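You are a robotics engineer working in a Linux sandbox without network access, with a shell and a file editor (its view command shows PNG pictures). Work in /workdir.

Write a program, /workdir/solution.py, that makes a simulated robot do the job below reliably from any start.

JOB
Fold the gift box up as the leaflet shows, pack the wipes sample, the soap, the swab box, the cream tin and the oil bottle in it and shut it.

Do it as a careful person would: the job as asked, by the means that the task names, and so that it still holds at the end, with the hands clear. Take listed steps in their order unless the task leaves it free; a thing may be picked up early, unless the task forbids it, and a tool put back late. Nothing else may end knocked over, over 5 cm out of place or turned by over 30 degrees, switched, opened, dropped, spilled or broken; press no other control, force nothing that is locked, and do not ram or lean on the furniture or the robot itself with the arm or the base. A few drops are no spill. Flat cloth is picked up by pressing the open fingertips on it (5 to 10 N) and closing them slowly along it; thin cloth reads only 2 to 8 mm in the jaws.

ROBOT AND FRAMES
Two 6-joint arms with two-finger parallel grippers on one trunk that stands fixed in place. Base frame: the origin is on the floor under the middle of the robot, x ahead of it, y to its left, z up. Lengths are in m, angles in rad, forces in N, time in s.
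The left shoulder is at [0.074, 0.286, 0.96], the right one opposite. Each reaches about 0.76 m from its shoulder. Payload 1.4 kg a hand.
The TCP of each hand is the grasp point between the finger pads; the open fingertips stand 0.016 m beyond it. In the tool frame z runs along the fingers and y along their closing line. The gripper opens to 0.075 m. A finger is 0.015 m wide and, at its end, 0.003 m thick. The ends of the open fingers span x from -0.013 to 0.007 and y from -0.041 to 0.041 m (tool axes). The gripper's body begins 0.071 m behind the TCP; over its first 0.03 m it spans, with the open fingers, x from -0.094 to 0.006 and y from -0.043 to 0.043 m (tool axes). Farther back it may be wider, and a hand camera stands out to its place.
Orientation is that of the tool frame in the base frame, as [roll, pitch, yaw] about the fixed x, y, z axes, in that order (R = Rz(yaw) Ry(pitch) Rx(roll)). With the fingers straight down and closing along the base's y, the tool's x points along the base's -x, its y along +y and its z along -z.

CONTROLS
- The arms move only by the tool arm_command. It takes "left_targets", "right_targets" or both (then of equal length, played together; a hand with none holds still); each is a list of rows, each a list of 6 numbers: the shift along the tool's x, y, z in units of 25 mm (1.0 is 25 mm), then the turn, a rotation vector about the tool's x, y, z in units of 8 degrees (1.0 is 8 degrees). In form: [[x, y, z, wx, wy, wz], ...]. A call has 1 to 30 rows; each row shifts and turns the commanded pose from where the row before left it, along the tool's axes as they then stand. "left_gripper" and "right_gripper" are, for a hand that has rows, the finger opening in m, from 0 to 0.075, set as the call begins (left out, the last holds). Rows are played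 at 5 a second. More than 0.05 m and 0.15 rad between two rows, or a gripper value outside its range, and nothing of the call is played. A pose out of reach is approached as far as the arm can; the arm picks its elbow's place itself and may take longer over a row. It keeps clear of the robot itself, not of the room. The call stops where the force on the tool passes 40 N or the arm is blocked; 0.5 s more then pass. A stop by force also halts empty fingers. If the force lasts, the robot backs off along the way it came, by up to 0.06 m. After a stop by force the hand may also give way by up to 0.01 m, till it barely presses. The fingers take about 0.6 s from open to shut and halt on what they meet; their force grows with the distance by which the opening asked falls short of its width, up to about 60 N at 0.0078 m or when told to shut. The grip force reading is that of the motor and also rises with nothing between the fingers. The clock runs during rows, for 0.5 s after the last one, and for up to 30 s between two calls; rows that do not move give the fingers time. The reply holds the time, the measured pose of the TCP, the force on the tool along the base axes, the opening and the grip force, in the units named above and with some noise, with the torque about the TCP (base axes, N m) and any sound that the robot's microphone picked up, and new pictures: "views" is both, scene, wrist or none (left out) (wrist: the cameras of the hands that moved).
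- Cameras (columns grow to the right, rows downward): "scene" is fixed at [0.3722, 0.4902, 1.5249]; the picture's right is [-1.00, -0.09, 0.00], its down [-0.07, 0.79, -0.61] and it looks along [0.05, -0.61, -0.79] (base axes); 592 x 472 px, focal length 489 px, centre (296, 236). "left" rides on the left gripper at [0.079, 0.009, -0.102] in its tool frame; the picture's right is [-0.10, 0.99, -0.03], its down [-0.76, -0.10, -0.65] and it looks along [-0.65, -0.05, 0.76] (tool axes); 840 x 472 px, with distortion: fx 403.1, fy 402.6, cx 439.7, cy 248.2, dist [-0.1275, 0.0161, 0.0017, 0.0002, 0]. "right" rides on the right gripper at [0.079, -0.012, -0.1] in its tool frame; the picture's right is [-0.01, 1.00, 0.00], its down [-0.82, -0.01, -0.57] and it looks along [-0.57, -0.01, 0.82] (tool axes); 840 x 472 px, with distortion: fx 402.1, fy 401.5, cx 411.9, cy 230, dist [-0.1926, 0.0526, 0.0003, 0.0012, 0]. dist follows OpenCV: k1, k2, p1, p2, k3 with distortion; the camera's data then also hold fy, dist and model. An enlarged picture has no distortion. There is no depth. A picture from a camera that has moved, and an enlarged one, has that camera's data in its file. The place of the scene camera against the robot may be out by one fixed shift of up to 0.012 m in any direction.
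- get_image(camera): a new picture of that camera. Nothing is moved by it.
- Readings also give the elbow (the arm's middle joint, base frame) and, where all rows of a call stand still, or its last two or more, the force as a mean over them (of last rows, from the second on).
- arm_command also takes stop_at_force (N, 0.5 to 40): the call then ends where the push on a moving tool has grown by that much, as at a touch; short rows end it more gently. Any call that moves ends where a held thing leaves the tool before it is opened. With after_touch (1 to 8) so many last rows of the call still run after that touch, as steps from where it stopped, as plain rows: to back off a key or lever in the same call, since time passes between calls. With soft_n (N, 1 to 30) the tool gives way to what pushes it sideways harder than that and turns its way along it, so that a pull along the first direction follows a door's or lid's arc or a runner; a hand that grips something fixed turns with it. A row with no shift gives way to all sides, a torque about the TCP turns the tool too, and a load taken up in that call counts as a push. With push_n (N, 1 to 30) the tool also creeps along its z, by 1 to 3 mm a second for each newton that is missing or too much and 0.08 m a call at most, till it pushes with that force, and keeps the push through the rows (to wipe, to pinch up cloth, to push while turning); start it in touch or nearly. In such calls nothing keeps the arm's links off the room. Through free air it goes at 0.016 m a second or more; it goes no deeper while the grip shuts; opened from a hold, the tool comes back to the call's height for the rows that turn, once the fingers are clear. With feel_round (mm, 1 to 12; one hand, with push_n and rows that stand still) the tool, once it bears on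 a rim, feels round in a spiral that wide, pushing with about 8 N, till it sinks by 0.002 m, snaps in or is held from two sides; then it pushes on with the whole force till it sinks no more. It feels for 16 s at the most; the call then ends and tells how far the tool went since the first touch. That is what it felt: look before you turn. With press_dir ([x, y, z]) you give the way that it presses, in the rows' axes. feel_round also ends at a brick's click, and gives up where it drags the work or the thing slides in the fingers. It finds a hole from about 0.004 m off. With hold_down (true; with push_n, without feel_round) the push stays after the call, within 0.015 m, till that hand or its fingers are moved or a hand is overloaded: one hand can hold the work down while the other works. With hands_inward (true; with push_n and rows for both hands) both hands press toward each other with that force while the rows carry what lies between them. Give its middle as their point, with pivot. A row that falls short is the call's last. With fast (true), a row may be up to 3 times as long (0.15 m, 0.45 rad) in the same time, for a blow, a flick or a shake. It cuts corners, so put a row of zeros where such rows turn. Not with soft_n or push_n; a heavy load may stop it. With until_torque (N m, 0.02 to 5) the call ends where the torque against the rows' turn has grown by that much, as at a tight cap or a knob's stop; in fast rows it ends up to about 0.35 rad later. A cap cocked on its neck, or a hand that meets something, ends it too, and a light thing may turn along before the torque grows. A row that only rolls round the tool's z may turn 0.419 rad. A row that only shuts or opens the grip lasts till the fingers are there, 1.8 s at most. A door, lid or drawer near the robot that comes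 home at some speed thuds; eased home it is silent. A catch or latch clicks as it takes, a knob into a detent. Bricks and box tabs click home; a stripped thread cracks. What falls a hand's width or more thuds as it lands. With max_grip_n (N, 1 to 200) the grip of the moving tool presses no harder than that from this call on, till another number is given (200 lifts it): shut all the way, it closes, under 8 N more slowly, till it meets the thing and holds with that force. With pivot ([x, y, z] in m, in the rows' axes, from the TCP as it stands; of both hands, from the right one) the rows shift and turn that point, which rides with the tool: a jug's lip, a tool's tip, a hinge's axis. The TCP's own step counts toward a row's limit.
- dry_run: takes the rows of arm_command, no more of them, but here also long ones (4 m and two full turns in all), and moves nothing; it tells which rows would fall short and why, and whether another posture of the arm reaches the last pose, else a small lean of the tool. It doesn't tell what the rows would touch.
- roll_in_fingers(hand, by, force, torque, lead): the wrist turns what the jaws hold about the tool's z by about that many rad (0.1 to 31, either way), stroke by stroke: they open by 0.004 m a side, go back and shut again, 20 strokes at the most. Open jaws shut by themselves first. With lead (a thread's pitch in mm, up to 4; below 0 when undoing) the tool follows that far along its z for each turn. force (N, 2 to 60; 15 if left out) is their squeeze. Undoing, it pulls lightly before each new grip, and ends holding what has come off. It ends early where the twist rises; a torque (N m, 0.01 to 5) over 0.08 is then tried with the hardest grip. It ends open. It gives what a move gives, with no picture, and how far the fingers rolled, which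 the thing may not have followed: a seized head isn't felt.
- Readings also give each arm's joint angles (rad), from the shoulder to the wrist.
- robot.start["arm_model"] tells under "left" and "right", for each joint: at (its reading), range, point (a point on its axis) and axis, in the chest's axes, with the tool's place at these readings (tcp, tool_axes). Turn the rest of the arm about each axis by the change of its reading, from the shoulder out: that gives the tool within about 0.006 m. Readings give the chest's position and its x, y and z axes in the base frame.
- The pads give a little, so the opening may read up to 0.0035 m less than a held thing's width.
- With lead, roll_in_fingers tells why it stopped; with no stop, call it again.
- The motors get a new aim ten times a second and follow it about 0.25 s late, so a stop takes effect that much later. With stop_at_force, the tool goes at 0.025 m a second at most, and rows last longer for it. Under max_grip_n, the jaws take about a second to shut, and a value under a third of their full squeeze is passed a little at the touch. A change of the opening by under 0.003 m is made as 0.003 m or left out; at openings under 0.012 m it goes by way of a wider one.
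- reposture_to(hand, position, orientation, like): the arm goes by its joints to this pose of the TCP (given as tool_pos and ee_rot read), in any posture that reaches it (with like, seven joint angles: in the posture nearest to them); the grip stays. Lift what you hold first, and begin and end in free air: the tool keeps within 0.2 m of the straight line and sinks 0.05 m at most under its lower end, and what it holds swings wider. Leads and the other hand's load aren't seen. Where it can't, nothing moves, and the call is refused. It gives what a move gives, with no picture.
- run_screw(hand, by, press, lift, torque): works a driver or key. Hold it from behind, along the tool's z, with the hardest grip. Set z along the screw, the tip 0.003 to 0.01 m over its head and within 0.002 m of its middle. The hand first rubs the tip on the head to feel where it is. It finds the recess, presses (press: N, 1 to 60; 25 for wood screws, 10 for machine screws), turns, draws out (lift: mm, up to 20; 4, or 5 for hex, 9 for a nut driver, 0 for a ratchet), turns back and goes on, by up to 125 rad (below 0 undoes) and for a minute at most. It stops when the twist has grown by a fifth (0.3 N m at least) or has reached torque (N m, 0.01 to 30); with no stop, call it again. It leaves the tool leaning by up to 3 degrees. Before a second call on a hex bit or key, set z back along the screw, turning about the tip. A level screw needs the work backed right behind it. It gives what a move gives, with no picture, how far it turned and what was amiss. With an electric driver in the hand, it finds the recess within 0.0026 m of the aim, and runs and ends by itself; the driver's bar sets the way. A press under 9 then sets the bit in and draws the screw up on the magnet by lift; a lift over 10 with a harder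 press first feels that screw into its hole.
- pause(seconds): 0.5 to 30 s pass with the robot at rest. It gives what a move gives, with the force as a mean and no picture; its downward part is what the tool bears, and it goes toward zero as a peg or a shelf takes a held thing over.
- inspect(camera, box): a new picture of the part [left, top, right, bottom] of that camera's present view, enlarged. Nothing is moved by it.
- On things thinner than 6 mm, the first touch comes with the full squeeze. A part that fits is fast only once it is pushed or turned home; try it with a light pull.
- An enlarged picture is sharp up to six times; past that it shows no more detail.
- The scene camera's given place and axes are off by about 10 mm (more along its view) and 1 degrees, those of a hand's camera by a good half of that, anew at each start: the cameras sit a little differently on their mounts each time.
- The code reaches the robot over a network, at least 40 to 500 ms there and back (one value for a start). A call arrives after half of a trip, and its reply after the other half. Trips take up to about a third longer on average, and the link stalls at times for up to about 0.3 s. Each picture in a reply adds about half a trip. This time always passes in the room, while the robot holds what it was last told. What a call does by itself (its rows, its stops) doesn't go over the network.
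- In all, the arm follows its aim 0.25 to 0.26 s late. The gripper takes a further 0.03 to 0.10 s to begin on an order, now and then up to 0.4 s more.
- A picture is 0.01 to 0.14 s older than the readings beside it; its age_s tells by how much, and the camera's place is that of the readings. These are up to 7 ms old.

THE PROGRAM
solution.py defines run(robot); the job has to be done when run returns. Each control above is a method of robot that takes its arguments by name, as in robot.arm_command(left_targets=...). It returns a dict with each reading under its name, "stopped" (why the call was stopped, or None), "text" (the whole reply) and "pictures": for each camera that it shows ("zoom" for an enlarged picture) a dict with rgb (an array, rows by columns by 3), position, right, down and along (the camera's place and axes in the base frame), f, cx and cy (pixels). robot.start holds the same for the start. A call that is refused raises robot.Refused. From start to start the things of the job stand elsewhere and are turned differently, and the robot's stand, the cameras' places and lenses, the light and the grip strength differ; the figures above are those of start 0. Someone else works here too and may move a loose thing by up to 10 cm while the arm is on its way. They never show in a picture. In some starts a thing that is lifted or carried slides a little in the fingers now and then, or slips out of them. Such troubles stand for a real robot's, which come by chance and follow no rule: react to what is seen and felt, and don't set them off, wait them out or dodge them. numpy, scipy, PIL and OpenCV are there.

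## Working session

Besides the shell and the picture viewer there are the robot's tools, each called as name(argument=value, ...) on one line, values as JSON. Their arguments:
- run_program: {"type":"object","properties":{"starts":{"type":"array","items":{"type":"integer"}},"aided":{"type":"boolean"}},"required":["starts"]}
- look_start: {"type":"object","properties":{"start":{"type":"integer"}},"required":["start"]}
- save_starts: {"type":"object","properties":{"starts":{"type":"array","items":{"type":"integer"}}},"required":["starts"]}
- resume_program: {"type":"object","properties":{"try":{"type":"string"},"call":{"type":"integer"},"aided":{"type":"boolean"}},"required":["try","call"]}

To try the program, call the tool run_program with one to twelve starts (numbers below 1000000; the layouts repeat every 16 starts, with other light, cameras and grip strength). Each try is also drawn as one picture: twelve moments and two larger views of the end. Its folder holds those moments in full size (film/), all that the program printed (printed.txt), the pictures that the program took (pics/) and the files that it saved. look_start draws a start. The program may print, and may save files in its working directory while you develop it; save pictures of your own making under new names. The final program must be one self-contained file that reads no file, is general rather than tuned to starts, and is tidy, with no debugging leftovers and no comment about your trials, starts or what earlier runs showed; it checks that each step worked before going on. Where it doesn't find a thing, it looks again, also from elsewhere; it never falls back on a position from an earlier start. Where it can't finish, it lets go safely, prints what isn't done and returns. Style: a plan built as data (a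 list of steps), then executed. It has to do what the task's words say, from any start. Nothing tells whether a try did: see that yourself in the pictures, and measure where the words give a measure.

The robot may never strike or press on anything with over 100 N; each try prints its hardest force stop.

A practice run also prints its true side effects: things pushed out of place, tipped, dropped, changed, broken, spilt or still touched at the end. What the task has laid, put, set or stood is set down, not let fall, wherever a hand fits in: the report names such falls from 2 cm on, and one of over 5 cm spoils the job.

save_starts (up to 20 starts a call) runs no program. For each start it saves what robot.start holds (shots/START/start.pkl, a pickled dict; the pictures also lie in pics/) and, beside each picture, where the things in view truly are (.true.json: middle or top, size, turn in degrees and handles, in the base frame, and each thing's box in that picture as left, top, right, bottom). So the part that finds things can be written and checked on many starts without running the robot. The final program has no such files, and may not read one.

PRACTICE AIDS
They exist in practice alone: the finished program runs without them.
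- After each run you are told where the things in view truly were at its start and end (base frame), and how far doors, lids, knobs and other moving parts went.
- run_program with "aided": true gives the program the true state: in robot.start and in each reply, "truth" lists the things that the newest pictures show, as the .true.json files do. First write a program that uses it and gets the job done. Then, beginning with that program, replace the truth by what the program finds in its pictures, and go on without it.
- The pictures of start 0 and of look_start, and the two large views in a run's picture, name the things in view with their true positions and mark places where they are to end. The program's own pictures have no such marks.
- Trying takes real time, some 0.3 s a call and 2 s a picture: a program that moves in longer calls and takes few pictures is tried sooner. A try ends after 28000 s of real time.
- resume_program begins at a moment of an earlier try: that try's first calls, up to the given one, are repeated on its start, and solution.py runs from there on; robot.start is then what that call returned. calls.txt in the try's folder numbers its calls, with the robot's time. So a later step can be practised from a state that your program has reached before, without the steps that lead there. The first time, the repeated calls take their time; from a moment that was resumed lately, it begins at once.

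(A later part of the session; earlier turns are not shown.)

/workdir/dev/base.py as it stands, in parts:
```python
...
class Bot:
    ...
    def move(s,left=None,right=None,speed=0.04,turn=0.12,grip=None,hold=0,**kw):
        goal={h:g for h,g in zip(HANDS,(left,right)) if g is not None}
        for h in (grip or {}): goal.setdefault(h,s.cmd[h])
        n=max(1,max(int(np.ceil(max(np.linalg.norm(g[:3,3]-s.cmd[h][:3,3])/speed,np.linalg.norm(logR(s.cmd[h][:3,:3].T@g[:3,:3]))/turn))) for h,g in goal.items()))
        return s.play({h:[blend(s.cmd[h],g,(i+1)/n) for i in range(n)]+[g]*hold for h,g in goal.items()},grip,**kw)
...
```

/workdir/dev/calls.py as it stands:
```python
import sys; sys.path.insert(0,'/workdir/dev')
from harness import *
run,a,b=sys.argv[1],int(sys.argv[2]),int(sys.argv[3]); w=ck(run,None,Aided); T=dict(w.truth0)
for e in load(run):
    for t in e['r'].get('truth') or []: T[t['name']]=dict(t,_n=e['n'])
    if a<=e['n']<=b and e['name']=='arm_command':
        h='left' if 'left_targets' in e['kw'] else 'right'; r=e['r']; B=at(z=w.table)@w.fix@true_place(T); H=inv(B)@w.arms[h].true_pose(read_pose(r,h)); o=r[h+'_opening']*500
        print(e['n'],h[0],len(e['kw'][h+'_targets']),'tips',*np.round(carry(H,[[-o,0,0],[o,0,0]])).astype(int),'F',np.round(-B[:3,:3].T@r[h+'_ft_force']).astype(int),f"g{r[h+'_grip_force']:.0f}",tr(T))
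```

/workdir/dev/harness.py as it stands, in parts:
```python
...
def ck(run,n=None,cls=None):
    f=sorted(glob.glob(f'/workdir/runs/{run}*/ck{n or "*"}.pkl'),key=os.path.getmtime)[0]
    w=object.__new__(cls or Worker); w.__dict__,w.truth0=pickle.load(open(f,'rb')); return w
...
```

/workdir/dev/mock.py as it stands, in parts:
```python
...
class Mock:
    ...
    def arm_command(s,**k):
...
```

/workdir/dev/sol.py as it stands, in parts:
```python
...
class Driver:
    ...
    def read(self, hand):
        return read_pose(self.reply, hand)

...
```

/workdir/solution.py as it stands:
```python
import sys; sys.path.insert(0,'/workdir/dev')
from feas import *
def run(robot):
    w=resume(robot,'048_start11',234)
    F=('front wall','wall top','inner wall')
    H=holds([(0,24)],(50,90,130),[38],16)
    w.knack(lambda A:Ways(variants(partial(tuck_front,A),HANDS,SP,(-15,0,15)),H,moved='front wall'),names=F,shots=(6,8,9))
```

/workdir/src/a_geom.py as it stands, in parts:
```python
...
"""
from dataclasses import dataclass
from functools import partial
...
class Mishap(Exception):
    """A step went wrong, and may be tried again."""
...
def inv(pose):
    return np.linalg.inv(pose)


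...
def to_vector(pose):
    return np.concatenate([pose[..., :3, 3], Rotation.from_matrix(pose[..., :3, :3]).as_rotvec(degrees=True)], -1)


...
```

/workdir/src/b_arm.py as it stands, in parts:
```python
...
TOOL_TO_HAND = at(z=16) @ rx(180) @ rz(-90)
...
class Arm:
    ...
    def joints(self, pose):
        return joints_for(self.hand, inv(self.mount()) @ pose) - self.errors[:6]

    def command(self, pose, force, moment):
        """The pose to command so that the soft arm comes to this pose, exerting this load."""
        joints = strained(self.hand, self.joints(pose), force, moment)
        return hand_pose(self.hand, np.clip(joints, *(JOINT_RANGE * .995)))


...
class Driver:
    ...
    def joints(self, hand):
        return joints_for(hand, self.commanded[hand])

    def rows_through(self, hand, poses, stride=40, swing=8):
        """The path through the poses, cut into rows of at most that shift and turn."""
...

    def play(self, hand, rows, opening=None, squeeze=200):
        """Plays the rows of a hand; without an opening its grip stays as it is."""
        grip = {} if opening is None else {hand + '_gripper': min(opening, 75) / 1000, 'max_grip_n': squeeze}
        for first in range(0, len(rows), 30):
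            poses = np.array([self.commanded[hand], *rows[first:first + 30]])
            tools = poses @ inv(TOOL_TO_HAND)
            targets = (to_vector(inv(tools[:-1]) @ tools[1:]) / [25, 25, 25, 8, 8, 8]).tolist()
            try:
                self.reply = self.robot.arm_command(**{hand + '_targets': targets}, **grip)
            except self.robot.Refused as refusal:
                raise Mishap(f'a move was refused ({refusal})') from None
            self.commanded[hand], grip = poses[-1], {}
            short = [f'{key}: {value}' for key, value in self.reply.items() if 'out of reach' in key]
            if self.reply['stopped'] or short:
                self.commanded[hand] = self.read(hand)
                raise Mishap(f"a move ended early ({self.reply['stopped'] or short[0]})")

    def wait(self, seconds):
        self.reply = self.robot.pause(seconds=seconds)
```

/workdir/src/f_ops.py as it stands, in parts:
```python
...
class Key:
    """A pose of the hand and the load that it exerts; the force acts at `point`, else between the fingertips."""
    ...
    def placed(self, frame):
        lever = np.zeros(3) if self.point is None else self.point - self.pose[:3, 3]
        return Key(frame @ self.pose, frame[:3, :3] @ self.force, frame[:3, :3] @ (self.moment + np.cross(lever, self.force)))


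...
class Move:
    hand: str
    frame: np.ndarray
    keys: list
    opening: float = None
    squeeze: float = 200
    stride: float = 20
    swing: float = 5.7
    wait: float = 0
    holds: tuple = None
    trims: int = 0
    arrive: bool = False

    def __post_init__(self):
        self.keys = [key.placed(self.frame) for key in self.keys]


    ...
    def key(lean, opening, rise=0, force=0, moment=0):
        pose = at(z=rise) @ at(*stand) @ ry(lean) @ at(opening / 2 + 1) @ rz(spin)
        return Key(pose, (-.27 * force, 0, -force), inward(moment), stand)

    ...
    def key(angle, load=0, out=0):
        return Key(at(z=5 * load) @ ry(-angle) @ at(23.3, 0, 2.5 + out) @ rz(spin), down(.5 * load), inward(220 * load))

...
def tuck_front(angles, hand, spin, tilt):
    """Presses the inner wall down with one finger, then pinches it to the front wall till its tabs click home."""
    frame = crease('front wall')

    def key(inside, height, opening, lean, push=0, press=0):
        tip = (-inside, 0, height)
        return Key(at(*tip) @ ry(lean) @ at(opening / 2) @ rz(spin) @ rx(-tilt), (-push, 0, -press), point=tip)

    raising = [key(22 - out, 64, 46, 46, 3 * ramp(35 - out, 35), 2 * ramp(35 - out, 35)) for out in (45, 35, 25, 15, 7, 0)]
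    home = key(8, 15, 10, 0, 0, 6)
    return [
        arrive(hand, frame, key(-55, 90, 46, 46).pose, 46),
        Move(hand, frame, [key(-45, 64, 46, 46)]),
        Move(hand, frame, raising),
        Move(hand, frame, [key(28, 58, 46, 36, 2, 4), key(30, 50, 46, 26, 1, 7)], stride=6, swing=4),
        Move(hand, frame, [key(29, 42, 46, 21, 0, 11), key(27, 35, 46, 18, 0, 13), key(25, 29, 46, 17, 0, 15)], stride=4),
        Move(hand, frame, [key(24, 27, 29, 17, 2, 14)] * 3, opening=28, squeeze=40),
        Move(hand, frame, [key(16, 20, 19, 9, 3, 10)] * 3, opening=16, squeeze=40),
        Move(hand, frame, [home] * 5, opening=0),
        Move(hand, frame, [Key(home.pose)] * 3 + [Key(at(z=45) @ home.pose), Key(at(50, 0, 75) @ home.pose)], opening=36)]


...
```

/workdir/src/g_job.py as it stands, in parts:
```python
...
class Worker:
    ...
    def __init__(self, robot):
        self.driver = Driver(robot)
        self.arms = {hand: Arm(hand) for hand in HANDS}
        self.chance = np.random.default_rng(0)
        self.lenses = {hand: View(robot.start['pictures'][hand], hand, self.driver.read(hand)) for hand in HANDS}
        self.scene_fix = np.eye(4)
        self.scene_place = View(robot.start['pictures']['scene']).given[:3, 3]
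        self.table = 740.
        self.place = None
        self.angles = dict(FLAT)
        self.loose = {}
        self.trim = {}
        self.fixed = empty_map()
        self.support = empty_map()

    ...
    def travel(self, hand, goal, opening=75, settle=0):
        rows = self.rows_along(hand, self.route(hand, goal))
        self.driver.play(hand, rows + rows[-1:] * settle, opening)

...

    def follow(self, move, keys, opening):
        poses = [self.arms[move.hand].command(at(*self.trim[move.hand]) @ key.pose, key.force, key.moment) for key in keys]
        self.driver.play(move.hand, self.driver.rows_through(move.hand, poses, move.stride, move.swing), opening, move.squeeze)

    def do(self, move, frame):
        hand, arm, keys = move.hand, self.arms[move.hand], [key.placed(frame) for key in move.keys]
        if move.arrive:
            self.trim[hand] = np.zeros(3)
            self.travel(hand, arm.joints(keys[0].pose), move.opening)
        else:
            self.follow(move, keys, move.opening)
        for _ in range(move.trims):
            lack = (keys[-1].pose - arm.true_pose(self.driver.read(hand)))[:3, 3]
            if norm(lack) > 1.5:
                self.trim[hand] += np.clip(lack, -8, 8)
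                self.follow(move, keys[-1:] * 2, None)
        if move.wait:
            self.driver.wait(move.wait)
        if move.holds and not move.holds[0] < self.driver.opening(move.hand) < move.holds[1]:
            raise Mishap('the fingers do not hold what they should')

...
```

View /tmp/z.png

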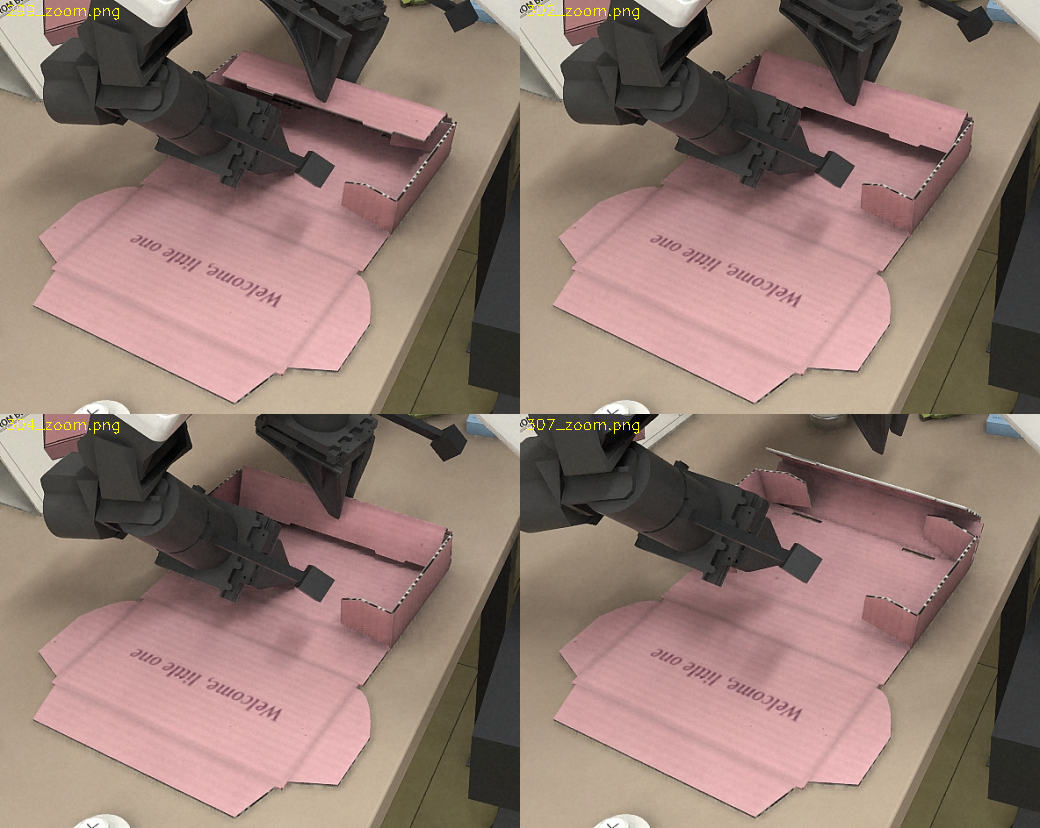

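```bash
cd /workdir && python - <<'P'
import re
s=open('src/f_ops.py').read()
a=s.index("        Move(hand, frame, [key(16, 20, 19, 9, 3, 10)]"); b=s.index("        Move(hand, frame, [Key(home.pose)] * 3")
s=s[:a]+"""        Move(hand, frame, [key(23, 24, 36, 14, 4, 13), key(20, 19, 36, 10, 5, 12), key(17, 15, 36, 7, 5, 12)], opening=36, stride=4),
        Move(hand, frame, [home] * 5, opening=0, stride=5, wait=3),
"""+s[b:]
s=s.replace("home = key(8, 15, 10, 0, 0, 6)","home = key(8, 14, 10, 0, 0, 10)")
open('src/f_ops.py','w').write(s)
P
dev/build; python dev/mock.py 11
```

```text
ok 12 calls 32 s
ck 234 ready t 646.9
ck 247 box [386 179 733] -10 fw=49 wt=5 iw=62 ls=80 lfe=70 lbe=93 rs=77 rfe=87 rbe=93 t 32.2
```

resume_program(try="048_start11", call=234, aided=true)

```text
start 11: the program ran to its end; ended at 679 s after 18 calls; force stops 0; side effects: none; picture: runs/050_start11/film.png
truly, at the start (base frame, m): gift box middle [0.465, 0.118, 0.733], turned 4.0 degrees; wipes sample middle [0.37, -0.156, 0.742], turned -147.0 degrees; gift box inside top [0.465, 0.12, 0.734], turned 4.0 degrees; soap middle [0.539, -0.197, 0.741], turned 61.0 degrees; swab box middle [0.269, -0.135, 0.74], turned -178.0 degrees; cream tin middle [0.5, -0.087, 0.74], turned 157.0 degrees; oil bottle middle [0.271, 0.061, 0.74], turned -46.0 degrees; gift box left side middle [0.322, 0.107, 0.733], turned to -0.0 degrees (shut 90.0, open 0.0); gift box left front ear middle [0.329, 0.018, 0.733], turned to -0.0 degrees (shut 90.0, open 0.0); gift box left back ear middle [0.315, 0.193, 0.733], turned to 0.0 degrees (shut 90.0, open 0.0); gift box front wall middle [0.472, 0.031, 0.733], turned to -0.1 degrees (shut 90.0, open 0.0); gift box back wall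 middle [0.459, 0.204, 0.733], turned to -0.0 degrees (shut 90.0, open 0.0); gift box wall top middle [0.474, 0.006, 0.733], turned to 0.0 degrees (shut 90.0, open 0.0); gift box left lid wing middle [0.319, 0.278, 0.733], turned to 0.0 degrees (shut 90.0, open 0.0); gift box inner wall middle [0.476, -0.02, 0.733], turned to 0.0 degrees (shut 90.0, open 0.0); gift box lid middle [0.452, 0.286, 0.733], turned to 0.1 degrees (shut 90.0, open 0.0)
truly, at the end (base frame, m): gift box middle [0.378, 0.167, 0.733], turned -10.0 degrees; wipes sample middle [0.37, -0.156, 0.742], turned -147.0 degrees; gift box inside top [0.379, 0.168, 0.734], turned -10.0 degrees; soap middle [0.539, -0.197, 0.741], turned 61.0 degrees; swab box middle [0.269, -0.135, 0.74], turned -178.0 degrees; cream tin middle [0.5, -0.087, 0.74], turned 157.0 degrees; oil bottle middle [0.444, -0.236, 0.74], turned 0.0 degrees; gift box inner wall middle [0.365, 0.094, 0.786], turned to 71.5 degrees (shut 90.0, open 0.0); gift box wall top middle [0.362, 0.076, 0.772], turned to 27.2 degrees (shut 90.0, open 0.0); gift box back wall middle [0.394, 0.252, 0.733], turned to 0.7 degrees (shut 90.0, open 0.0); gift box front wall middle [0.364, 0.09, 0.751], turned to 52.0 degrees (shut 90.0, open 0.0); gift box lid middle [0.409, 0.332, 0.733], turned to -0.9 degrees (shut 90.0, open 0.0); gift box right back ear middle [0.488, 0.207, 0.759], turned to 93.1 degrees (shut 90.0, open 0.0); gift box left back ear middle [0.29, 0.243, 0.759], turned to 92.9 degrees (shut 90.0, open 0.0); gift box left front ear middle [0.27, 0.12, 0.76], turned to 79.5 degrees (shut 90.0, open 0.0); gift box right front ear middle [0.463, 0.088, 0.76], turned to 87.2 degrees (shut 90.0, open 0.0)
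truly, parts that move: gift box left side turns from 90 (shut) to 0 (open) degrees: -0 at the start, -0 to -0 on the way, -0 at the end; gift box left front ear turns from 90 (shut) to 0 (open) degrees: -0 at the start, -0 to 113 on the way, 79.5 at the end; gift box left back ear turns from 90 (shut) to 0 (open) degrees: 0 at the start, 0 to 93 on the way, 92.9 at the end; gift box front wall turns from 90 (shut) to 0 (open) degrees: -0.1 at the start, -0.1 to 91.4 on the way, 52 at the end; gift box back wall turns from 90 (shut) to 0 (open) degrees: -0 at the start, -0 to 0.7 on the way, 0.7 at the end; gift box wall top turns from 90 (shut) to 0 (open) degrees: 0 at the start, 0 to 57.2 on the way, 27.2 at the end; gift box left lid wing turns from 90 (shut) to 0 (open) degrees: 0 at the start, 0 to 0 on the way, 0 at the end; gift box inner wall turns from 90 (shut) to 0 (open) degrees: 0 at the start, 0 to 125.4 on the way, 71.5 at the end
```

```bash
cd /workdir && dev/o 1 && python dev/calls.py 050 242 249 | cut -c1-110
```

```text
== 050_start11
ck 235 ready t 646.9
237 1 r d[-3 -1 1] 0deg F [0 1 0] o45.7 g0 fw=49 wt=5 iw=62 ls=80 lfe=70 lbe=93 rs=77 rfe=87 rbe=93 (386, 179, 733, -10, 0)
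239 3 l d[0 5 -1] 2deg F [0 -2 -18] o0.0 g38
240 4 r d[-2 2 2] 1deg F [1 2 0] o45.7 g0 fw=80 wt=7 iw=72 lfe=92
241 5 r d[-1 6 6] 2deg F [1 2 -8] o46.1 g2 fw=91 wt=8 lfe=110 rfe=92
242 6 r d[-2 10 14] 3deg F [0 5 -20] o46.1 g2 wt=13 iw=82 lfe=113 rs=79 rfe=94
244 7 r d[-2 2 9] 1deg F [1 7 -20] o30.4 g22 fw=90 wt=11 iw=107 lfe=90 rs=81 rfe=90
245 8 r d[-2 17 1] 4deg F [-2 0 -10] o35.4 g8 wt=20 iw=117 rs=84
248 9 r d[0 -1 -12] 1deg F [0 -2 -6] o8.3 g56 wt=57 iw=122 rs=88
250 10 r d[-2 4 0] 1deg F [-1 -2 0] o35.2 g0 fw=52 wt=27 iw=72 lfe=80 rs=81 rfe=87 (379, 167, 733, -10, 0)
251 11 l d[-3 -3 -2] 1deg F [0 0 0] o0.0 g38
ck 252 box [378 167 733] -10 fw=52 wt=27 iw=72 ls=80 lfe=80 lbe=93 rs=81 rfe=87 rbe=93 t 678.6
242 r 21 tips [ -2 -73  30] [ -3 -29  45] F [  0   5 -20] g2 box [386 179 733] -10 fw=91 wt=13 iw=82 ls=80 lfe
244 r 4 tips [ -2 -66  28] [ -2 -37  38] F [  1   5 -20] g22 box [386 179 733] -10 fw=90 wt=11 iw=107 ls=80 lf
245 r 12 tips [ -2 -65  12] [ -2 -30  18] F [ -2   0 -10] g8 box [386 179 733] -10 fw=90 wt=20 iw=117 ls=80 lf
247 r 8 tips [  1 -66   3] [  1 -53   3] F [-2 -1 -6] g52 box [386 179 733] -10 fw=91 wt=46 iw=125 ls=80 lfe=9
```

```bash
cd /workdir; grep -H "^ck" runs/04[2-8]*/out.txt | cut -c1-170; python - <<'P'
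import sys; sys.path.insert(0,'/workdir/dev')
from harness import *
w=ck('050',252)
for k in ('gift box','gift box inner wall','gift box wall top','gift box front wall','gift box inside'): print(w.truth0[k])
P
```

```text
runs/042_start11/out.txt:ck 155 ready t 424.8
runs/042_start11/out.txt:ck 163 box [389 164 733] -5 ls=80 lbe=94 rs=81 rfe=92 rbe=93 t 457.2
runs/042_start11/out.txt:ck 164 ready t 457.2
runs/042_start11/out.txt:ck 173 box [382 176 733] 1 ls=80 lfe=91 lbe=93 rs=81 rfe=92 rbe=93 t 494.9
runs/042_start11/out.txt:ck 180 ready t 508.0
runs/042_start11/out.txt:ck 189 box [388 200 733] 13 fw=24 ls=80 lfe=78 lbe=93 rs=81 rfe=91 rbe=94 t 530.5
runs/042_start11/out.txt:ck 197 ready t 552.4
runs/042_start11/out.txt:ck 214 box [371 144 733] 12 fw=57 wt=52 ls=80 lfe=91 lbe=93 rs=81 rfe=92 rbe=93 t 589.1
runs/043_start11/out.txt:ck 215 ready t 589.1
runs/043_start11/out.txt:ck 231 box [368 171 733] 12 fw=57 wt=57 ls=80 lfe=91 lbe=93 rs=81 rfe=92 rbe=93 t 611.9
runs/044_start11/out.txt:ck 232 ready t 611.9
runs/044_start11/out.txt:ck 252 box [368 183 733] 13 fw=51 wt=53 ls=80 lfe=91 lbe=93 rs=81 rfe=92 rbe=93 t 645.2
runs/045_start11/out.txt:ck 165 ready t 457.2
runs/045_start11/out.txt:ck 173 box [383 176 733] 0 ls=79 lfe=64 lbe=93 rs=81 rfe=92 rbe=93 t 484.6
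runs/045_start11/out.txt:ck 180 ready t 499.4
runs/045_start11/out.txt:ck 188 box [346 179 733] -1 ls=79 lfe=64 lbe=93 rs=81 rfe=69 rbe=93 t 519.5
runs/045_start11/out.txt:ck 195 ready t 535.2
runs/045_start11/out.txt:ck 203 box [379 187 733] 23 fw=22 ls=79 lfe=60 lbe=93 rs=78 rfe=76 rbe=76 t 558.5
runs/045_start11/out.txt:ck 204 ready t 558.5
runs/045_start11/out.txt:ck 217 box [379 186 733] 23 fw=64 wt=16 ls=65 lfe=86 lbe=93 rs=62 rfe=89 rbe=79 t 593.6
runs/046_start11/out.txt:ck 196 ready t 535.2
runs/046_start11/out.txt:ck 205 box [386 180 733] 19 fw=24 ls=79 lfe=63 lbe=93 rs=77 rfe=76 rbe=93 t 563.0
runs/046_start11/out.txt:ck 213 ready t 583.2
runs/048_start11/out.txt:ck 214 ready t 583.2
runs/048_start11/out.txt:ck 223 box [386 179 733] -10 fw=19 wt=5 iw=64 ls=80 lfe=64 lbe=93 rs=81 rfe=75 rbe=93 t 613.4
runs/048_start11/out.txt:ck 224 ready t 613.4
runs/048_start11/out.txt:ck 234 box [386 179 733] -10 fw=49 wt=5 iw=62 ls=80 lfe=70 lbe=93 rs=77 rfe=87 rbe=93 t 646.9
runs/048_start11/out.txt:ck 235 ready t 646.9
runs/048_start11/out.txt:ck 250 box [386 178 733] -10 fw=51 wt=6 iw=66 ls=80 lfe=79 lbe=93 rs=81 rfe=87 rbe=93 t 672.2
{'name': 'gift box', 'centre': [0.378, 0.167, 0.733], 'size': [0.243, 0.128, 0.003], 'yaw': -10.0, 'tilt': 0, 'foot_top_z': [0.731, 0.734], '_n': 252}
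{'name': 'gift box inner wall', 'centre': [0.365, 0.094, 0.786], 'handles': [[0.367, 0.106, 0.793]], 'moves': 'turns', 'axis': [-0.98, 0.18, 0.0], 'pivot': [0.362, 0.075, 0.775], 'now': 71.5, 'shut_open': [90.0, 0.0], '_n': 252}
{'name': 'gift box wall top', 'centre': [0.362, 0.076, 0.772], 'moves': 'turns', 'axis': [-0.98, 0.18, 0.0], 'pivot': [0.362, 0.077, 0.768], 'now': 27.2, 'shut_open': [90.0, 0.0], '_n': 252}
{'name': 'gift box front wall', 'centre': [0.364, 0.09, 0.751], 'moves': 'turns', 'axis': [-0.98, 0.18, 0.0], 'pivot': [0.367, 0.104, 0.733], 'now': 52.0, 'shut_open': [90.0, 0.0], '_n': 252}
{'name': 'gift box inside', 'top': [0.379, 0.168, 0.734], 'size': [0.216, 0.091], 'yaw': -10.0, '_n': 252}
```

```bash
cd /workdir && python - <<'P'
s=open('src/f_ops.py').read()
a=s.index("        Move(hand, frame, [key(24, 27, 29, 17, 2, 14)]"); b=s.index("        Move(hand, frame, [Key(home.pose)] * 3")
s=s[:a]+"""        Move(hand, frame, [key(24, 25, 29, 17, 6, 14)] * 4, opening=26, squeeze=50, stride=8),
        Move(hand, frame, [key(17, 19, 19, 9, 9, 12)] * 4, opening=14, squeeze=50, stride=8),
        Move(hand, frame, [home] * 5, opening=0, stride=8, wait=3),
"""+s[b:]
s=s.replace("home = key(8, 14, 10, 0, 0, 10)","home = key(8, 16, 10, 0, 0, 8)")
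open('src/f_ops.py','w').write(s)
P
dev/build; sed -i "s/'048_start11',234/'044_start11',252/" solution.py; python dev/mock.py 11
```

```text
ok 12 calls 34 s
ck 252 ready t 645.2
ck 265 box [368 183 733] 13 fw=51 wt=53 ls=80 lfe=91 lbe=93 rs=81 rfe=92 rbe=93 t 34.2
```

resume_program(try="044_start11", call=252, aided=true)

```text
start 11: the program ran to its end; ended at 679 s after 18 calls; force stops 0; side effects: none; picture: runs/051_start11/film.png
truly, at the start (base frame, m): gift box middle [0.465, 0.118, 0.733], turned 4.0 degrees; wipes sample middle [0.37, -0.156, 0.742], turned -147.0 degrees; gift box inside top [0.465, 0.12, 0.734], turned 4.0 degrees; soap middle [0.539, -0.197, 0.741], turned 61.0 degrees; swab box middle [0.269, -0.135, 0.74], turned -178.0 degrees; cream tin middle [0.5, -0.087, 0.74], turned 157.0 degrees; oil bottle middle [0.271, 0.061, 0.74], turned -46.0 degrees; gift box left side middle [0.322, 0.107, 0.733], turned to -0.0 degrees (shut 90.0, open 0.0); gift box left front ear middle [0.329, 0.018, 0.733], turned to -0.0 degrees (shut 90.0, open 0.0); gift box left back ear middle [0.315, 0.193, 0.733], turned to 0.0 degrees (shut 90.0, open 0.0); gift box front wall middle [0.472, 0.031, 0.733], turned to -0.1 degrees (shut 90.0, open 0.0); gift box back wall middle [0.459, 0.204, 0.733], turned to -0.0 degrees (shut 90.0, open 0.0); gift box wall top middle [0.474, 0.006, 0.733], turned to 0.0 degrees (shut 90.0, open 0.0); gift box left lid wing middle [0.319, 0.278, 0.733], turned to 0.0 degrees (shut 90.0, open 0.0); gift box inner wall middle [0.476, -0.02, 0.733], turned to 0.0 degrees (shut 90.0, open 0.0); gift box lid middle [0.452, 0.286, 0.733], turned to 0.1 degrees (shut 90.0, open 0.0)
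truly, at the end (base frame, m): gift box middle [0.368, 0.183, 0.733], turned 13.0 degrees; wipes sample middle [0.37, -0.156, 0.742], turned -147.0 degrees; gift box inside top [0.368, 0.185, 0.734], turned 13.0 degrees; soap middle [0.539, -0.197, 0.741], turned 61.0 degrees; swab box middle [0.269, -0.135, 0.74], turned -178.0 degrees; cream tin middle [0.5, -0.087, 0.74], turned 157.0 degrees; oil bottle middle [0.444, -0.236, 0.74], turned 0.0 degrees; gift box inner wall middle [0.385, 0.11, 0.79], turned to 31.7 degrees (shut 90.0, open 0.0); gift box wall top middle [0.389, 0.094, 0.771], turned to 53.9 degrees (shut 90.0, open 0.0); gift box back wall middle [0.349, 0.268, 0.733], turned to 0.0 degrees (shut 90.0, open 0.0); gift box front wall middle [0.386, 0.107, 0.751], turned to 51.0 degrees (shut 90.0, open 0.0); gift box left back ear middle [0.258, 0.218, 0.759], turned to 93.0 degrees (shut 90.0, open 0.0); gift box right back ear middle [0.453, 0.263, 0.759], turned to 93.2 degrees (shut 90.0, open 0.0); gift box lid middle [0.331, 0.347, 0.733], turned to -0.0 degrees (shut 90.0, open 0.0); gift box left front ear middle [0.288, 0.101, 0.76], turned to 87.2 degrees (shut 90.0, open 0.0); gift box right front ear middle [0.477, 0.144, 0.76], turned to 87.6 degrees (shut 90.0, open 0.0)
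truly, parts that move: gift box left side turns from 90 (shut) to 0 (open) degrees: -0 at the start, -0 to 92.2 on the way, 80.3 at the end; gift box left front ear turns from 90 (shut) to 0 (open) degrees: -0 at the start, -0 to 113.7 on the way, 87.2 at the end; gift box left back ear turns from 90 (shut) to 0 (open) degrees: 0 at the start, 0 to 93.1 on the way, 93 at the end; gift box front wall turns from 90 (shut) to 0 (open) degrees: -0.1 at the start, -0.1 to 91.1 on the way, 51 at the end; gift box back wall turns from 90 (shut) to 0 (open) degrees: -0 at the start, -0 to -0 on the way, 0 at the end; gift box wall top turns from 90 (shut) to 0 (open) degrees: 0 at the start, 0 to 99.2 on the way, 53.9 at the end; gift box left lid wing turns from 90 (shut) to 0 (open) degrees: 0 at the start, 0 to 0 on the way, 0 at the end; gift box inner wall turns from 90 (shut) to 0 (open) degrees: 0 at the start, 0 to 57.6 on the way, 31.7 at the end
```

```bash
cd /workdir && dev/o 1 && python dev/calls.py 051 258 275 | cut -c1-70
```

```text
== 051_start11
ck 253 ready t 645.2
255 1 r d[0 1 3] 0deg F [0 0 -1] o46.1 g0 fw=51 wt=53 iw=1 ls=80 lfe=91 lbe=93 rs=81 rfe=92 rbe=93 (368, 183, 733, 13, 0)
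257 3 l d[-1 5 -1] 1deg F [0 -2 -19] o0.0 g44
258 4 r d[-2 1 -1] 0deg F [1 1 -1] o46.1 g0 fw=86 wt=61 lfe=96 rfe=95
259 5 r d[-2 1 -5] 0deg F [1 0 -4] o46.2 g1 fw=91 wt=87 iw=5 lfe=105 rs=89 rfe=105
260 6 r d[-3 4 7] 2deg F [3 2 -19] o46.4 g2 wt=91 iw=11 lfe=104 rs=92
262 7 r d[-3 5 10] 2deg F [2 9 -20] o28.4 g23 wt=84 iw=31 lfe=101 rfe=101
263 8 r d[-4 5 7] 1deg F [2 10 -15] o16.8 g24 wt=99 iw=56 lfe=92 rfe=92
266 9 r d[-1 5 8] 3deg F [1 3 -14] o16.2 g57 iw=58 lfe=90 rfe=90
268 10 r d[-2 1 -3] 0deg F [-3 -3 0] o36.2 g0 fw=51 wt=54 iw=32 lfe=87 rs=81
269 11 l d[-2 1 -3] 1deg F [0 0 0] o0.0 g44 rfe=88
ck 270 box [368 183 733] 13 fw=51 wt=54 iw=32 ls=80 lfe=87 lbe=93 rs=81 rfe=88 rbe=93 t 678.6
258 r 7 tips [ -2 -73  32] [ -2 -40  65] F [ 1  1 -1] g0 box [368 183 
259 r 9 tips [ -2 -74  26] [ -2 -33  46] F [ 1  0 -4] g1 box [368 183 
260 r 20 tips [ -3 -79  23] [ -3 -35  38] F [  3   2 -19] g2 box [368 
262 r 10 tips [ -3 -62  28] [ -3 -35  37] F [  2   8 -20] g23 box [368
263 r 9 tips [ -4 -60  25] [ -4 -43  27] F [  1   9 -17] g24 box [368 
265 r 11 tips [ -1 -63  25] [ -1 -47  26] F [  1   4 -15] g57 box [368
268 r 11 tips [  -1 -128   90] [ -1 -92  90] F [-3 -3  0] g0 box [368 
269 l 9 tips [-2 71 59] [-2 71 59] F [0 0 0] g44 box [368 183 733] 13 
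```

```bash
cd /workdir && ls runs/051*/pics | tail -5; python - <<'P'
import cv2,glob
fs=sorted(glob.glob('/workdir/runs/051*/pics/*zoom*.png')); a=cv2.imread(fs[-2]); print(a.shape)
fs=sorted(glob.glob('/workdir/runs/050*/pics/*zoom*.png')); b=cv2.imread(fs[-2]); print(b.shape)
import numpy as np
def c(i): h,w=i.shape[:2]; return cv2.resize(i[:h//2,w//3:],(1000,560),interpolation=cv2.INTER_CUBIC)
cv2.imwrite('/tmp/z.png',np.vstack([c(a),c(b)]))
P
```

```text
318_zoom.png
321_zoom.json
321_zoom.png
324_zoom.json
324_zoom.png
(472, 592, 3)
(472, 592, 3)
```

View /tmp/z.png

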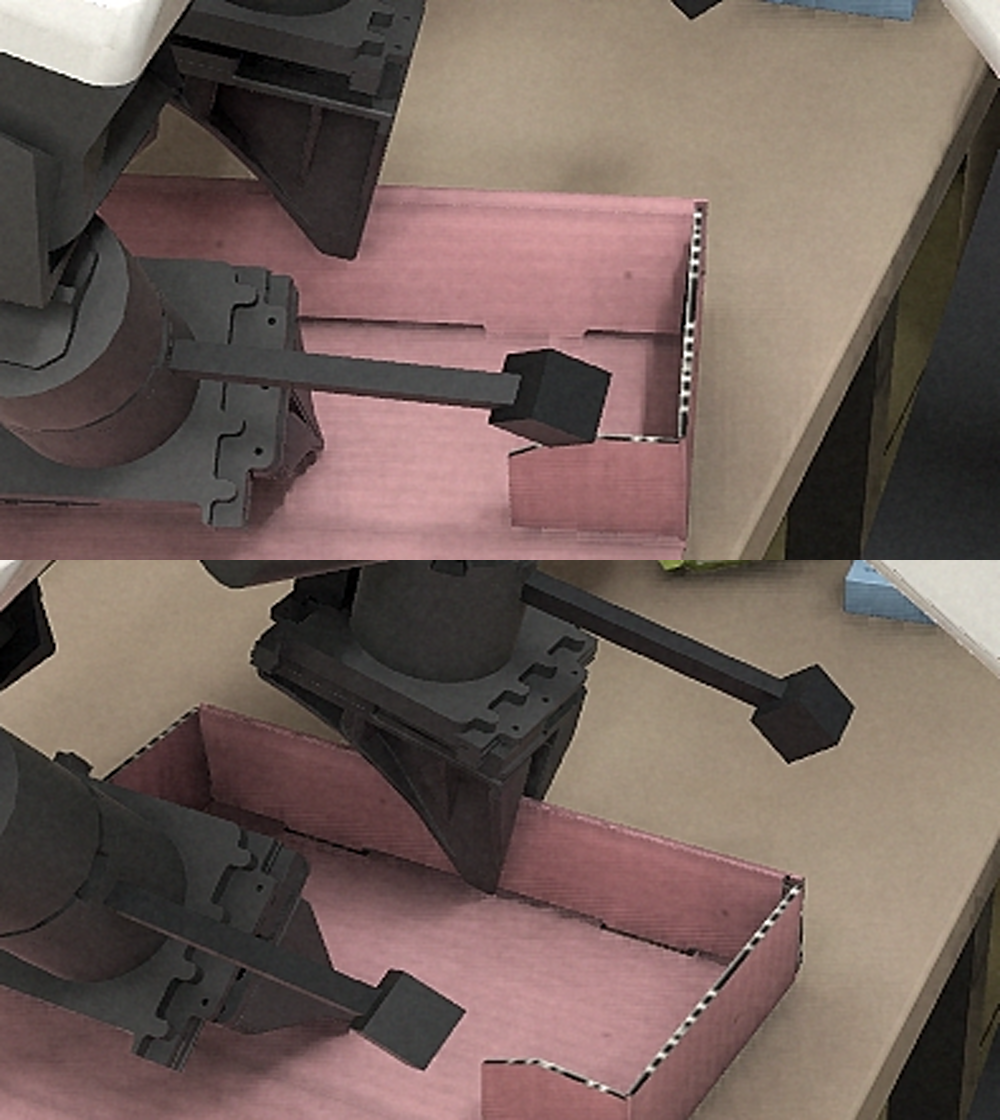

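```bash
cd /workdir && python - <<'P'
s=open('src/f_ops.py').read()
a=s.index("        Move(hand, frame, [home] * 5, opening=0"); b=s.index("        Move(hand, frame, [Key(home.pose)] * 3")
s=s[:a]+"""        Move(hand, frame, [key(24, 12, 28, 4, 5, 8)] * 2 + [key(24, 4, 28, 2, 5, 7)] * 3, opening=28, stride=8),
        Move(hand, frame, [key(16, 4, 18, 1, 0, 2)] * 2 + [home] * 4, opening=0, stride=8, wait=3),
        Move(hand, frame, [home] * 4, opening=13),
"""+s[b:]
s=s.replace("home = key(8, 16, 10, 0, 0, 8)","home = key(8, 4, 10, 0, 0, 1)")
open('src/f_ops.py','w').write(s)
P
dev/build; sed -i "s/shots=(6,8,9)/shots=(9,10,11)/" solution.py; python dev/mock.py 11
```

```text
ok 14 calls 37 s
ck 252 ready t 645.2
ck 267 box [368 183 733] 13 fw=51 wt=53 ls=80 lfe=91 lbe=93 rs=81 rfe=92 rbe=93 t 37.400000000000006
```

resume_program(try="044_start11", call=252, aided=true)

```text
start 11: the program crashed; ended at 664 s after 9 calls; force stops 0; side effects: gift front is still touched; gift inner is still touched; picture: runs/052_start11/film.png
truly, at the start (base frame, m): gift box middle [0.465, 0.118, 0.733], turned 4.0 degrees; wipes sample middle [0.37, -0.156, 0.742], turned -147.0 degrees; gift box inside top [0.465, 0.12, 0.734], turned 4.0 degrees; soap middle [0.539, -0.197, 0.741], turned 61.0 degrees; swab box middle [0.269, -0.135, 0.74], turned -178.0 degrees; cream tin middle [0.5, -0.087, 0.74], turned 157.0 degrees; oil bottle middle [0.271, 0.061, 0.74], turned -46.0 degrees; gift box left side middle [0.322, 0.107, 0.733], turned to -0.0 degrees (shut 90.0, open 0.0); gift box left front ear middle [0.329, 0.018, 0.733], turned to -0.0 degrees (shut 90.0, open 0.0); gift box left back ear middle [0.315, 0.193, 0.733], turned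 to 0.0 degrees (shut 90.0, open 0.0); gift box front wall middle [0.472, 0.031, 0.733], turned to -0.1 degrees (shut 90.0, open 0.0); gift box back wall middle [0.459, 0.204, 0.733], turned to -0.0 degrees (shut 90.0, open 0.0); gift box wall top middle [0.474, 0.006, 0.733], turned to 0.0 degrees (shut 90.0, open 0.0); gift box left lid wing middle [0.319, 0.278, 0.733], turned to 0.0 degrees (shut 90.0, open 0.0); gift box inner wall middle [0.476, -0.02, 0.733], turned to 0.0 degrees (shut 90.0, open 0.0); gift box lid middle [0.452, 0.286, 0.733], turned to 0.1 degrees (shut 90.0, open 0.0)
truly, at the end (base frame, m): gift box middle [0.37, 0.184, 0.733], turned 13.0 degrees; wipes sample middle [0.37, -0.156, 0.742], turned -147.0 degrees; gift box inside top [0.369, 0.186, 0.735], turned 13.0 degrees; soap middle [0.539, -0.197, 0.741], turned 61.0 degrees; swab box middle [0.269, -0.135, 0.74], turned -178.0 degrees; cream tin middle [0.5, -0.087, 0.74], turned 157.0 degrees; oil bottle middle [0.444, -0.236, 0.74], turned 0.0 degrees; gift box front wall middle [0.384, 0.122, 0.756], turned to 89.6 degrees (shut 90.0, open 0.0); gift box inner wall middle [0.38, 0.138, 0.758], turned to 57.4 degrees (shut 90.0, open 0.0); gift box wall top middle [0.383, 0.125, 0.778], turned to 97.3 degrees (shut 90.0, open 0.0); gift box back wall middle [0.35, 0.269, 0.733], turned to 0.1 degrees (shut 90.0, open 0.0); gift box left front ear middle [0.293, 0.105, 0.756], turned to 90.4 degrees (shut 90.0, open 0.0); gift box left back ear middle [0.263, 0.221, 0.755], turned to 93.0 degrees (shut 90.0, open 0.0); gift box right front ear middle [0.473, 0.146, 0.755], turned to 90.8 degrees (shut 90.0, open 0.0); gift box right back ear middle [0.45, 0.264, 0.755], turned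 to 93.2 degrees (shut 90.0, open 0.0); gift box left side middle [0.251, 0.157, 0.756], turned to 90.4 degrees (shut 90.0, open 0.0)
truly, parts that move: gift box left side turns from 90 (shut) to 0 (open) degrees: -0 at the start, -0 to 90.4 on the way, 90.4 at the end; gift box left front ear turns from 90 (shut) to 0 (open) degrees: -0 at the start, -0 to 103.7 on the way, 90.4 at the end; gift box left back ear turns from 90 (shut) to 0 (open) degrees: 0 at the start, 0 to 93 on the way, 93 at the end; gift box front wall turns from 90 (shut) to 0 (open) degrees: -0.1 at the start, -0.1 to 89.7 on the way, 89.6 at the end; gift box back wall turns from 90 (shut) to 0 (open) degrees: -0 at the start, -0 to 0.1 on the way, 0.1 at the end; gift box wall top turns from 90 (shut) to 0 (open) degrees: 0 at the start, 0 to 97.3 on the way, 97.3 at the end; gift box left lid wing turns from 90 (shut) to 0 (open) degrees: 0 at the start, 0 to 0 on the way, 0 at the end; gift box inner wall turns from 90 (shut) to 0 (open) degrees: 0 at the start, 0 to 57.4 on the way, 57.4 at the end
Traceback (most recent call last):
  File "solution.py", line 7, in run
    w.knack(lambda A:Ways(variants(partial(tuck_front,A),HANDS,SP,(-15,0,15)),H,moved='front wall'),names=F,shots=(9,10,11))
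    ~~~~~~~^^^^^^^^^^^^^^^^^^^^^^^^^^^^^^^^^^^^^^^^^^^^^^^^^^^^^^^^^^^^^^^^^^^^^^^^^^^^^^^^^^^^^^^^^^^^^^^^^^^^^^^^^^^^^^^^^
  File "/workdir/dev/harness.py", line 87, in knack
    s.shots=shots; s.perform(moves,s.box); s.shots=(); fake(s,**k); s.look(); save(s,tr(s.driver.robot.truth))
                   ~~~~~~~~~^^^^^^^^^^^^^
  File "/workdir/dev/harness.py", line 80, in perform
    s.i=-1; super().perform(moves,frame)
            ~~~~~~~~~~~~~~~^^^^^^^^^^^^^
  File "/workdir/dev/sol.py", line 1186, in perform
    self.do(move, frame)
    ~~~~~~~^^^^^^^^^^^^^
  File "/workdir/dev/harness.py", line 75, in do
    try: super().do(m,frame)
         ~~~~~~~~~~^^^^^^^^^
  File "/workdir/dev/sol.py", line 1166, in do
    self.follow(move, keys, move.opening)
    ~~~~~~~~~~~^^^^^^^^^^^^^^^^^^^^^^^^^^
  File "/workdir/dev/sol.py", line 1158, in follow
    self.driver.play(move.hand, self.driver.rows_through(move.hand, poses, move.stride, move.swing), opening, move.squeeze)
    ~~~~~~~~~~~~~~~~^^^^^^^^^^^^^^^^^^^^^^^^^^^^^^^^^^^^^^^^^^^^^^^^^^^^^^^^^^^^^^^^^^^^^^^^^^^^^^^^^^^^^^^^^^^^^^^^^^^^^^^
  File "/workdir/dev/sol.py", line 255, in play
    raise Mishap(f"a move ended early ({self.reply['stopped'] or short[0]})")
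sol.Mishap: a move ended early (stopped in row 8 (right hand): the held thing left the tool; the commanded pose is now the measured one)
```

```bash
cd /workdir && dev/o 1 && python dev/calls.py 052 260 275 | cut -c1-70
```

```text
== 052_start11
ck 253 ready t 645.2
255 1 r d[0 1 4] 0deg F [1 1 -1] o46.1 g0 fw=51 wt=53 iw=1 ls=80 lfe=91 lbe=93 rs=81 rfe=92 rbe=93 (368, 183, 733, 13, 0)
257 3 l d[-1 5 -2] 1deg F [1 -2 -19] o0.0 g44
258 4 r d[-2 1 0] 1deg F [1 1 -2] o46.1 g0 fw=86 wt=61 lfe=95 rfe=94
259 5 r d[-2 2 -6] 0deg F [0 1 -5] o46.2 g1 fw=89 wt=88 iw=6 lfe=104 rs=90 rfe=103
260 6 r d[-3 5 6] 2deg F [1 2 -18] o46.4 g2 wt=92 iw=11 lfe=102 rs=92 rfe=102
261 7 r d[-4 3 -12] 1deg F [0 0 0] o25.8 g4 wt=97 iw=57 ls=90 lfe=90 rfe=91 (370, 184, 733, 13, 0) stopped in row 8 (right hand): the held thing left the tool; the commanded pose is now the measured one
260 r 20 tips [ -3 -78  23] [ -3 -34  38] F [  1   2 -18] g2 box [368 
261 r 10 tips [ -6 -63   7] [ -6 -39  14] F [0 0 0] g4 box [370 184 73
```

```bash
cd /workdir && python - <<'P'
s=open('src/b_arm.py').read()
a=s.index("    def play(self"); b=s.index("    def wait(self")
s=s[:a]+'''    def play(self, hand, rows, opening=None, squeeze=200, loosely=False):
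        """Plays the rows of a hand; without an opening its grip stays. `loosely`, its work may slip out of the fingers."""
        grip = {} if opening is None else {hand + '_gripper': min(opening, 75) / 1000, 'max_grip_n': squeeze}
        while rows:
            poses = np.array([self.commanded[hand], *rows[:30]])
            tools = poses @ inv(TOOL_TO_HAND)
            targets = (to_vector(inv(tools[:-1]) @ tools[1:]) / [25, 25, 25, 8, 8, 8]).tolist()
            try:
                self.reply = self.robot.arm_command(**{hand + '_targets': targets}, **grip)
            except self.robot.Refused as refusal:
                raise Mishap(f'a move was refused ({refusal})') from None
            why = self.reply['stopped'] or ''.join(key for key in self.reply if 'out of reach' in key)
            self.commanded[hand] = self.read(hand) if why else poses[-1]
            slip = re.search(r'row (\\d+).*left the tool', why)
            if slip and loosely:
                rows = self.rows_through(hand, rows[max(int(slip[1]), 1):] or rows[-1:] * (len(rows) > 1), 20)
            elif why:
                raise Mishap(f'a move ended early ({why})')
            else:
                rows, grip = rows[30:], {}

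'''+s[b:]
open('src/b_arm.py','w').write(s)
s=open('src/a_geom.py').read()
s=s.replace('from dataclasses import','import re\nfrom dataclasses import')
open('src/a_geom.py','w').write(s)
s=open('src/g_job.py').read()
a=s.index("    def follow(self"); b=s.index("        if move.wait:")
s=s[:a]+'''    def do(self, move, frame):
        hand, arm, keys = move.hand, self.arms[move.hand], [key.placed(frame) for key in move.keys]
        if move.arrive:
            self.travel(hand, arm.joints(keys[0].pose), move.opening)
        else:
            poses = [arm.command(key.pose, key.force, key.moment) for key in keys]
            rows = self.driver.rows_through(hand, poses, move.stride, move.swing)
            self.driver.play(hand, rows, move.opening, move.squeeze, move.loosely)
'''+s[b:]
s=s.replace("        self.trim = {}\n","")
open('src/g_job.py','w').write(s)
s=open('src/f_ops.py').read()
s=s.replace("    trims: int = 0\n","    loosely: bool = False\n")
s=s.replace("opening=26, squeeze=50, stride=8)","opening=26, squeeze=50, stride=8, loosely=True)").replace("opening=14, squeeze=50, stride=8)","opening=14, squeeze=50, stride=8, loosely=True)").replace("opening=0, stride=8, wait=3)","opening=0, stride=8, wait=3, loosely=True)")
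open('src/f_ops.py','w').write(s)
P
dev/build; python dev/mock.py 11
```

```text
ok 14 calls 37 s
ck 252 ready t 645.2
ck 267 box [368 183 733] 13 fw=51 wt=53 ls=80 lfe=91 lbe=93 rs=81 rfe=92 rbe=93 t 37.400000000000006
```

resume_program(try="044_start11", call=252, aided=true)

```text
start 11: the program ran to its end; ended at 682 s after 20 calls; force stops 0; side effects: none; picture: runs/053_start11/film.png
truly, at the start (base frame, m): gift box middle [0.465, 0.118, 0.733], turned 4.0 degrees; wipes sample middle [0.37, -0.156, 0.742], turned -147.0 degrees; gift box inside top [0.465, 0.12, 0.734], turned 4.0 degrees; soap middle [0.539, -0.197, 0.741], turned 61.0 degrees; swab box middle [0.269, -0.135, 0.74], turned -178.0 degrees; cream tin middle [0.5, -0.087, 0.74], turned 157.0 degrees; oil bottle middle [0.271, 0.061, 0.74], turned -46.0 degrees; gift box left side middle [0.322, 0.107, 0.733], turned to -0.0 degrees (shut 90.0, open 0.0); gift box left front ear middle [0.329, 0.018, 0.733], turned to -0.0 degrees (shut 90.0, open 0.0); gift box left back ear middle [0.315, 0.193, 0.733], turned to 0.0 degrees (shut 90.0, open 0.0); gift box front wall middle [0.472, 0.031, 0.733], turned to -0.1 degrees (shut 90.0, open 0.0); gift box back wall middle [0.459, 0.204, 0.733], turned to -0.0 degrees (shut 90.0, open 0.0); gift box wall top middle [0.474, 0.006, 0.733], turned to 0.0 degrees (shut 90.0, open 0.0); gift box left lid wing middle [0.319, 0.278, 0.733], turned to 0.0 degrees (shut 90.0, open 0.0); gift box inner wall middle [0.476, -0.02, 0.733], turned to 0.0 degrees (shut 90.0, open 0.0); gift box lid middle [0.452, 0.286, 0.733], turned to 0.1 degrees (shut 90.0, open 0.0)
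truly, at the end (base frame, m): gift box middle [0.368, 0.182, 0.733], turned 13.0 degrees; wipes sample middle [0.37, -0.156, 0.742], turned -147.0 degrees; gift box inside top [0.368, 0.184, 0.734], turned 13.0 degrees; soap middle [0.539, -0.197, 0.741], turned 61.0 degrees; swab box middle [0.269, -0.135, 0.74], turned -178.0 degrees; cream tin middle [0.5, -0.087, 0.74], turned 157.0 degrees; oil bottle middle [0.444, -0.236, 0.74], turned 0.0 degrees; gift box wall top middle [0.389, 0.093, 0.772], turned to 51.6 degrees (shut 90.0, open 0.0); gift box inner wall middle [0.384, 0.115, 0.781], turned to 61.6 degrees (shut 90.0, open 0.0); gift box back wall middle [0.349, 0.267, 0.733], turned to 0.0 degrees (shut 90.0, open 0.0); gift box front wall middle [0.386, 0.106, 0.751], turned to 51.5 degrees (shut 90.0, open 0.0); gift box left back ear middle [0.259, 0.218, 0.758], turned to 93.0 degrees (shut 90.0, open 0.0); gift box right back ear middle [0.452, 0.262, 0.758], turned to 93.2 degrees (shut 90.0, open 0.0); gift box lid middle [0.331, 0.346, 0.733], turned to -0.0 degrees (shut 90.0, open 0.0); gift box left front ear middle [0.289, 0.1, 0.759], turned to 87.2 degrees (shut 90.0, open 0.0); gift box right front ear middle [0.476, 0.143, 0.759], turned to 87.4 degrees (shut 90.0, open 0.0)
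truly, parts that move: gift box left side turns from 90 (shut) to 0 (open) degrees: -0 at the start, -0 to 88.3 on the way, 88.3 at the end; gift box left front ear turns from 90 (shut) to 0 (open) degrees: -0 at the start, -0 to 104.4 on the way, 87.2 at the end; gift box left back ear turns from 90 (shut) to 0 (open) degrees: 0 at the start, 0 to 93 on the way, 93 at the end; gift box front wall turns from 90 (shut) to 0 (open) degrees: -0.1 at the start, -0.1 to 90.5 on the way, 51.5 at the end; gift box back wall turns from 90 (shut) to 0 (open) degrees: -0 at the start, -0 to -0 on the way, 0 at the end; gift box wall top turns from 90 (shut) to 0 (open) degrees: 0 at the start, 0 to 98.1 on the way, 51.6 at the end; gift box left lid wing turns from 90 (shut) to 0 (open) degrees: 0 at the start, 0 to 0 on the way, 0 at the end; gift box inner wall turns from 90 (shut) to 0 (open) degrees: 0 at the start, 0 to 109.5 on the way, 61.6 at the end
```

```bash
cd /workdir && dev/o 1 && python dev/calls.py 053 260 275 | cut -c1-70
```

```text
== 053_start11
ck 253 ready t 645.2
255 1 r d[-1 1 3] 0deg F [0 0 -1] o46.1 g0 fw=51 wt=53 iw=1 ls=80 lfe=91 lbe=93 rs=81 rfe=92 rbe=93 (368, 183, 733, 13, 0)
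257 3 l d[-1 5 -1] 2deg F [1 -1 -18] o0.0 g43
258 4 r d[-2 1 0] 1deg F [0 2 -1] o46.1 g0 fw=86 wt=61 lfe=95 rfe=95
259 5 r d[-2 1 -5] 0deg F [1 1 -5] o46.2 g1 fw=90 wt=87 iw=5 lfe=104 rs=89 rfe=104
260 6 r d[-3 5 7] 2deg F [4 3 -20] o46.4 g3 wt=92 iw=11 rs=92
261 7 r d[-3 5 10] 2deg F [2 9 -19] o28.1 g22 wt=83 iw=33 lfe=100 rfe=100
262 8 r d[-3 5 8] 1deg F [2 10 -15] o16.5 g21 wt=98 iw=57 lfe=91 rs=90 rfe=91
263 9 r d[-3 6 6] 1deg F [3 5 -7] o27.0 g4 iw=55
266 10 r d[-1 2 6] 1deg F [-1 -1 -2] o8.7 g54 wt=71 iw=110 lfe=90 rs=88 rfe=90
268 11 r d[-1 2 3] 1deg F [0 0 0] o12.6 g0 iw=108
270 12 r d[-2 0 -3] 1deg F [2 1 1] o35.5 g0 ls=88
271 13 l d[-3 0 -2] 1deg F [-1 0 1] o0.0 g44 fw=52 wt=52 iw=62 lfe=87 rfe=87
ck 272 box [368 182 733] 13 fw=52 wt=52 iw=62 ls=88 lfe=87 lbe=93 rs=88 rfe=87 rbe=93 t 682.1
260 r 20 tips [ -3 -78  23] [ -3 -34  38] F [  4   3 -20] g3 box [368 
261 r 10 tips [ -3 -63  28] [ -3 -36  37] F [  2   8 -18] g22 box [368
262 r 9 tips [ -3 -60  26] [ -3 -44  28] F [  1   9 -16] g21 box [368 
263 r 7 tips [ -3 -61  10] [ -3 -34  11] F [ 1  4 -7] g4 box [368 183 
265 r 10 tips [ -1 -63  11] [ -1 -54  11] F [-1 -2 -3] g54 box [368 18
268 r 4 tips [ -1 -66   9] [ -1 -53   9] F [ 0  0 -1] g0 box [368 183 
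270 r 9 tips [  -2 -129   78] [ -2 -93  78] F [2 1 1] g0 box [368 183 
271 l 9 tips [-3 71 60] [-3 71 60] F [-1  0  1] g44 box [368 182 733] 
```

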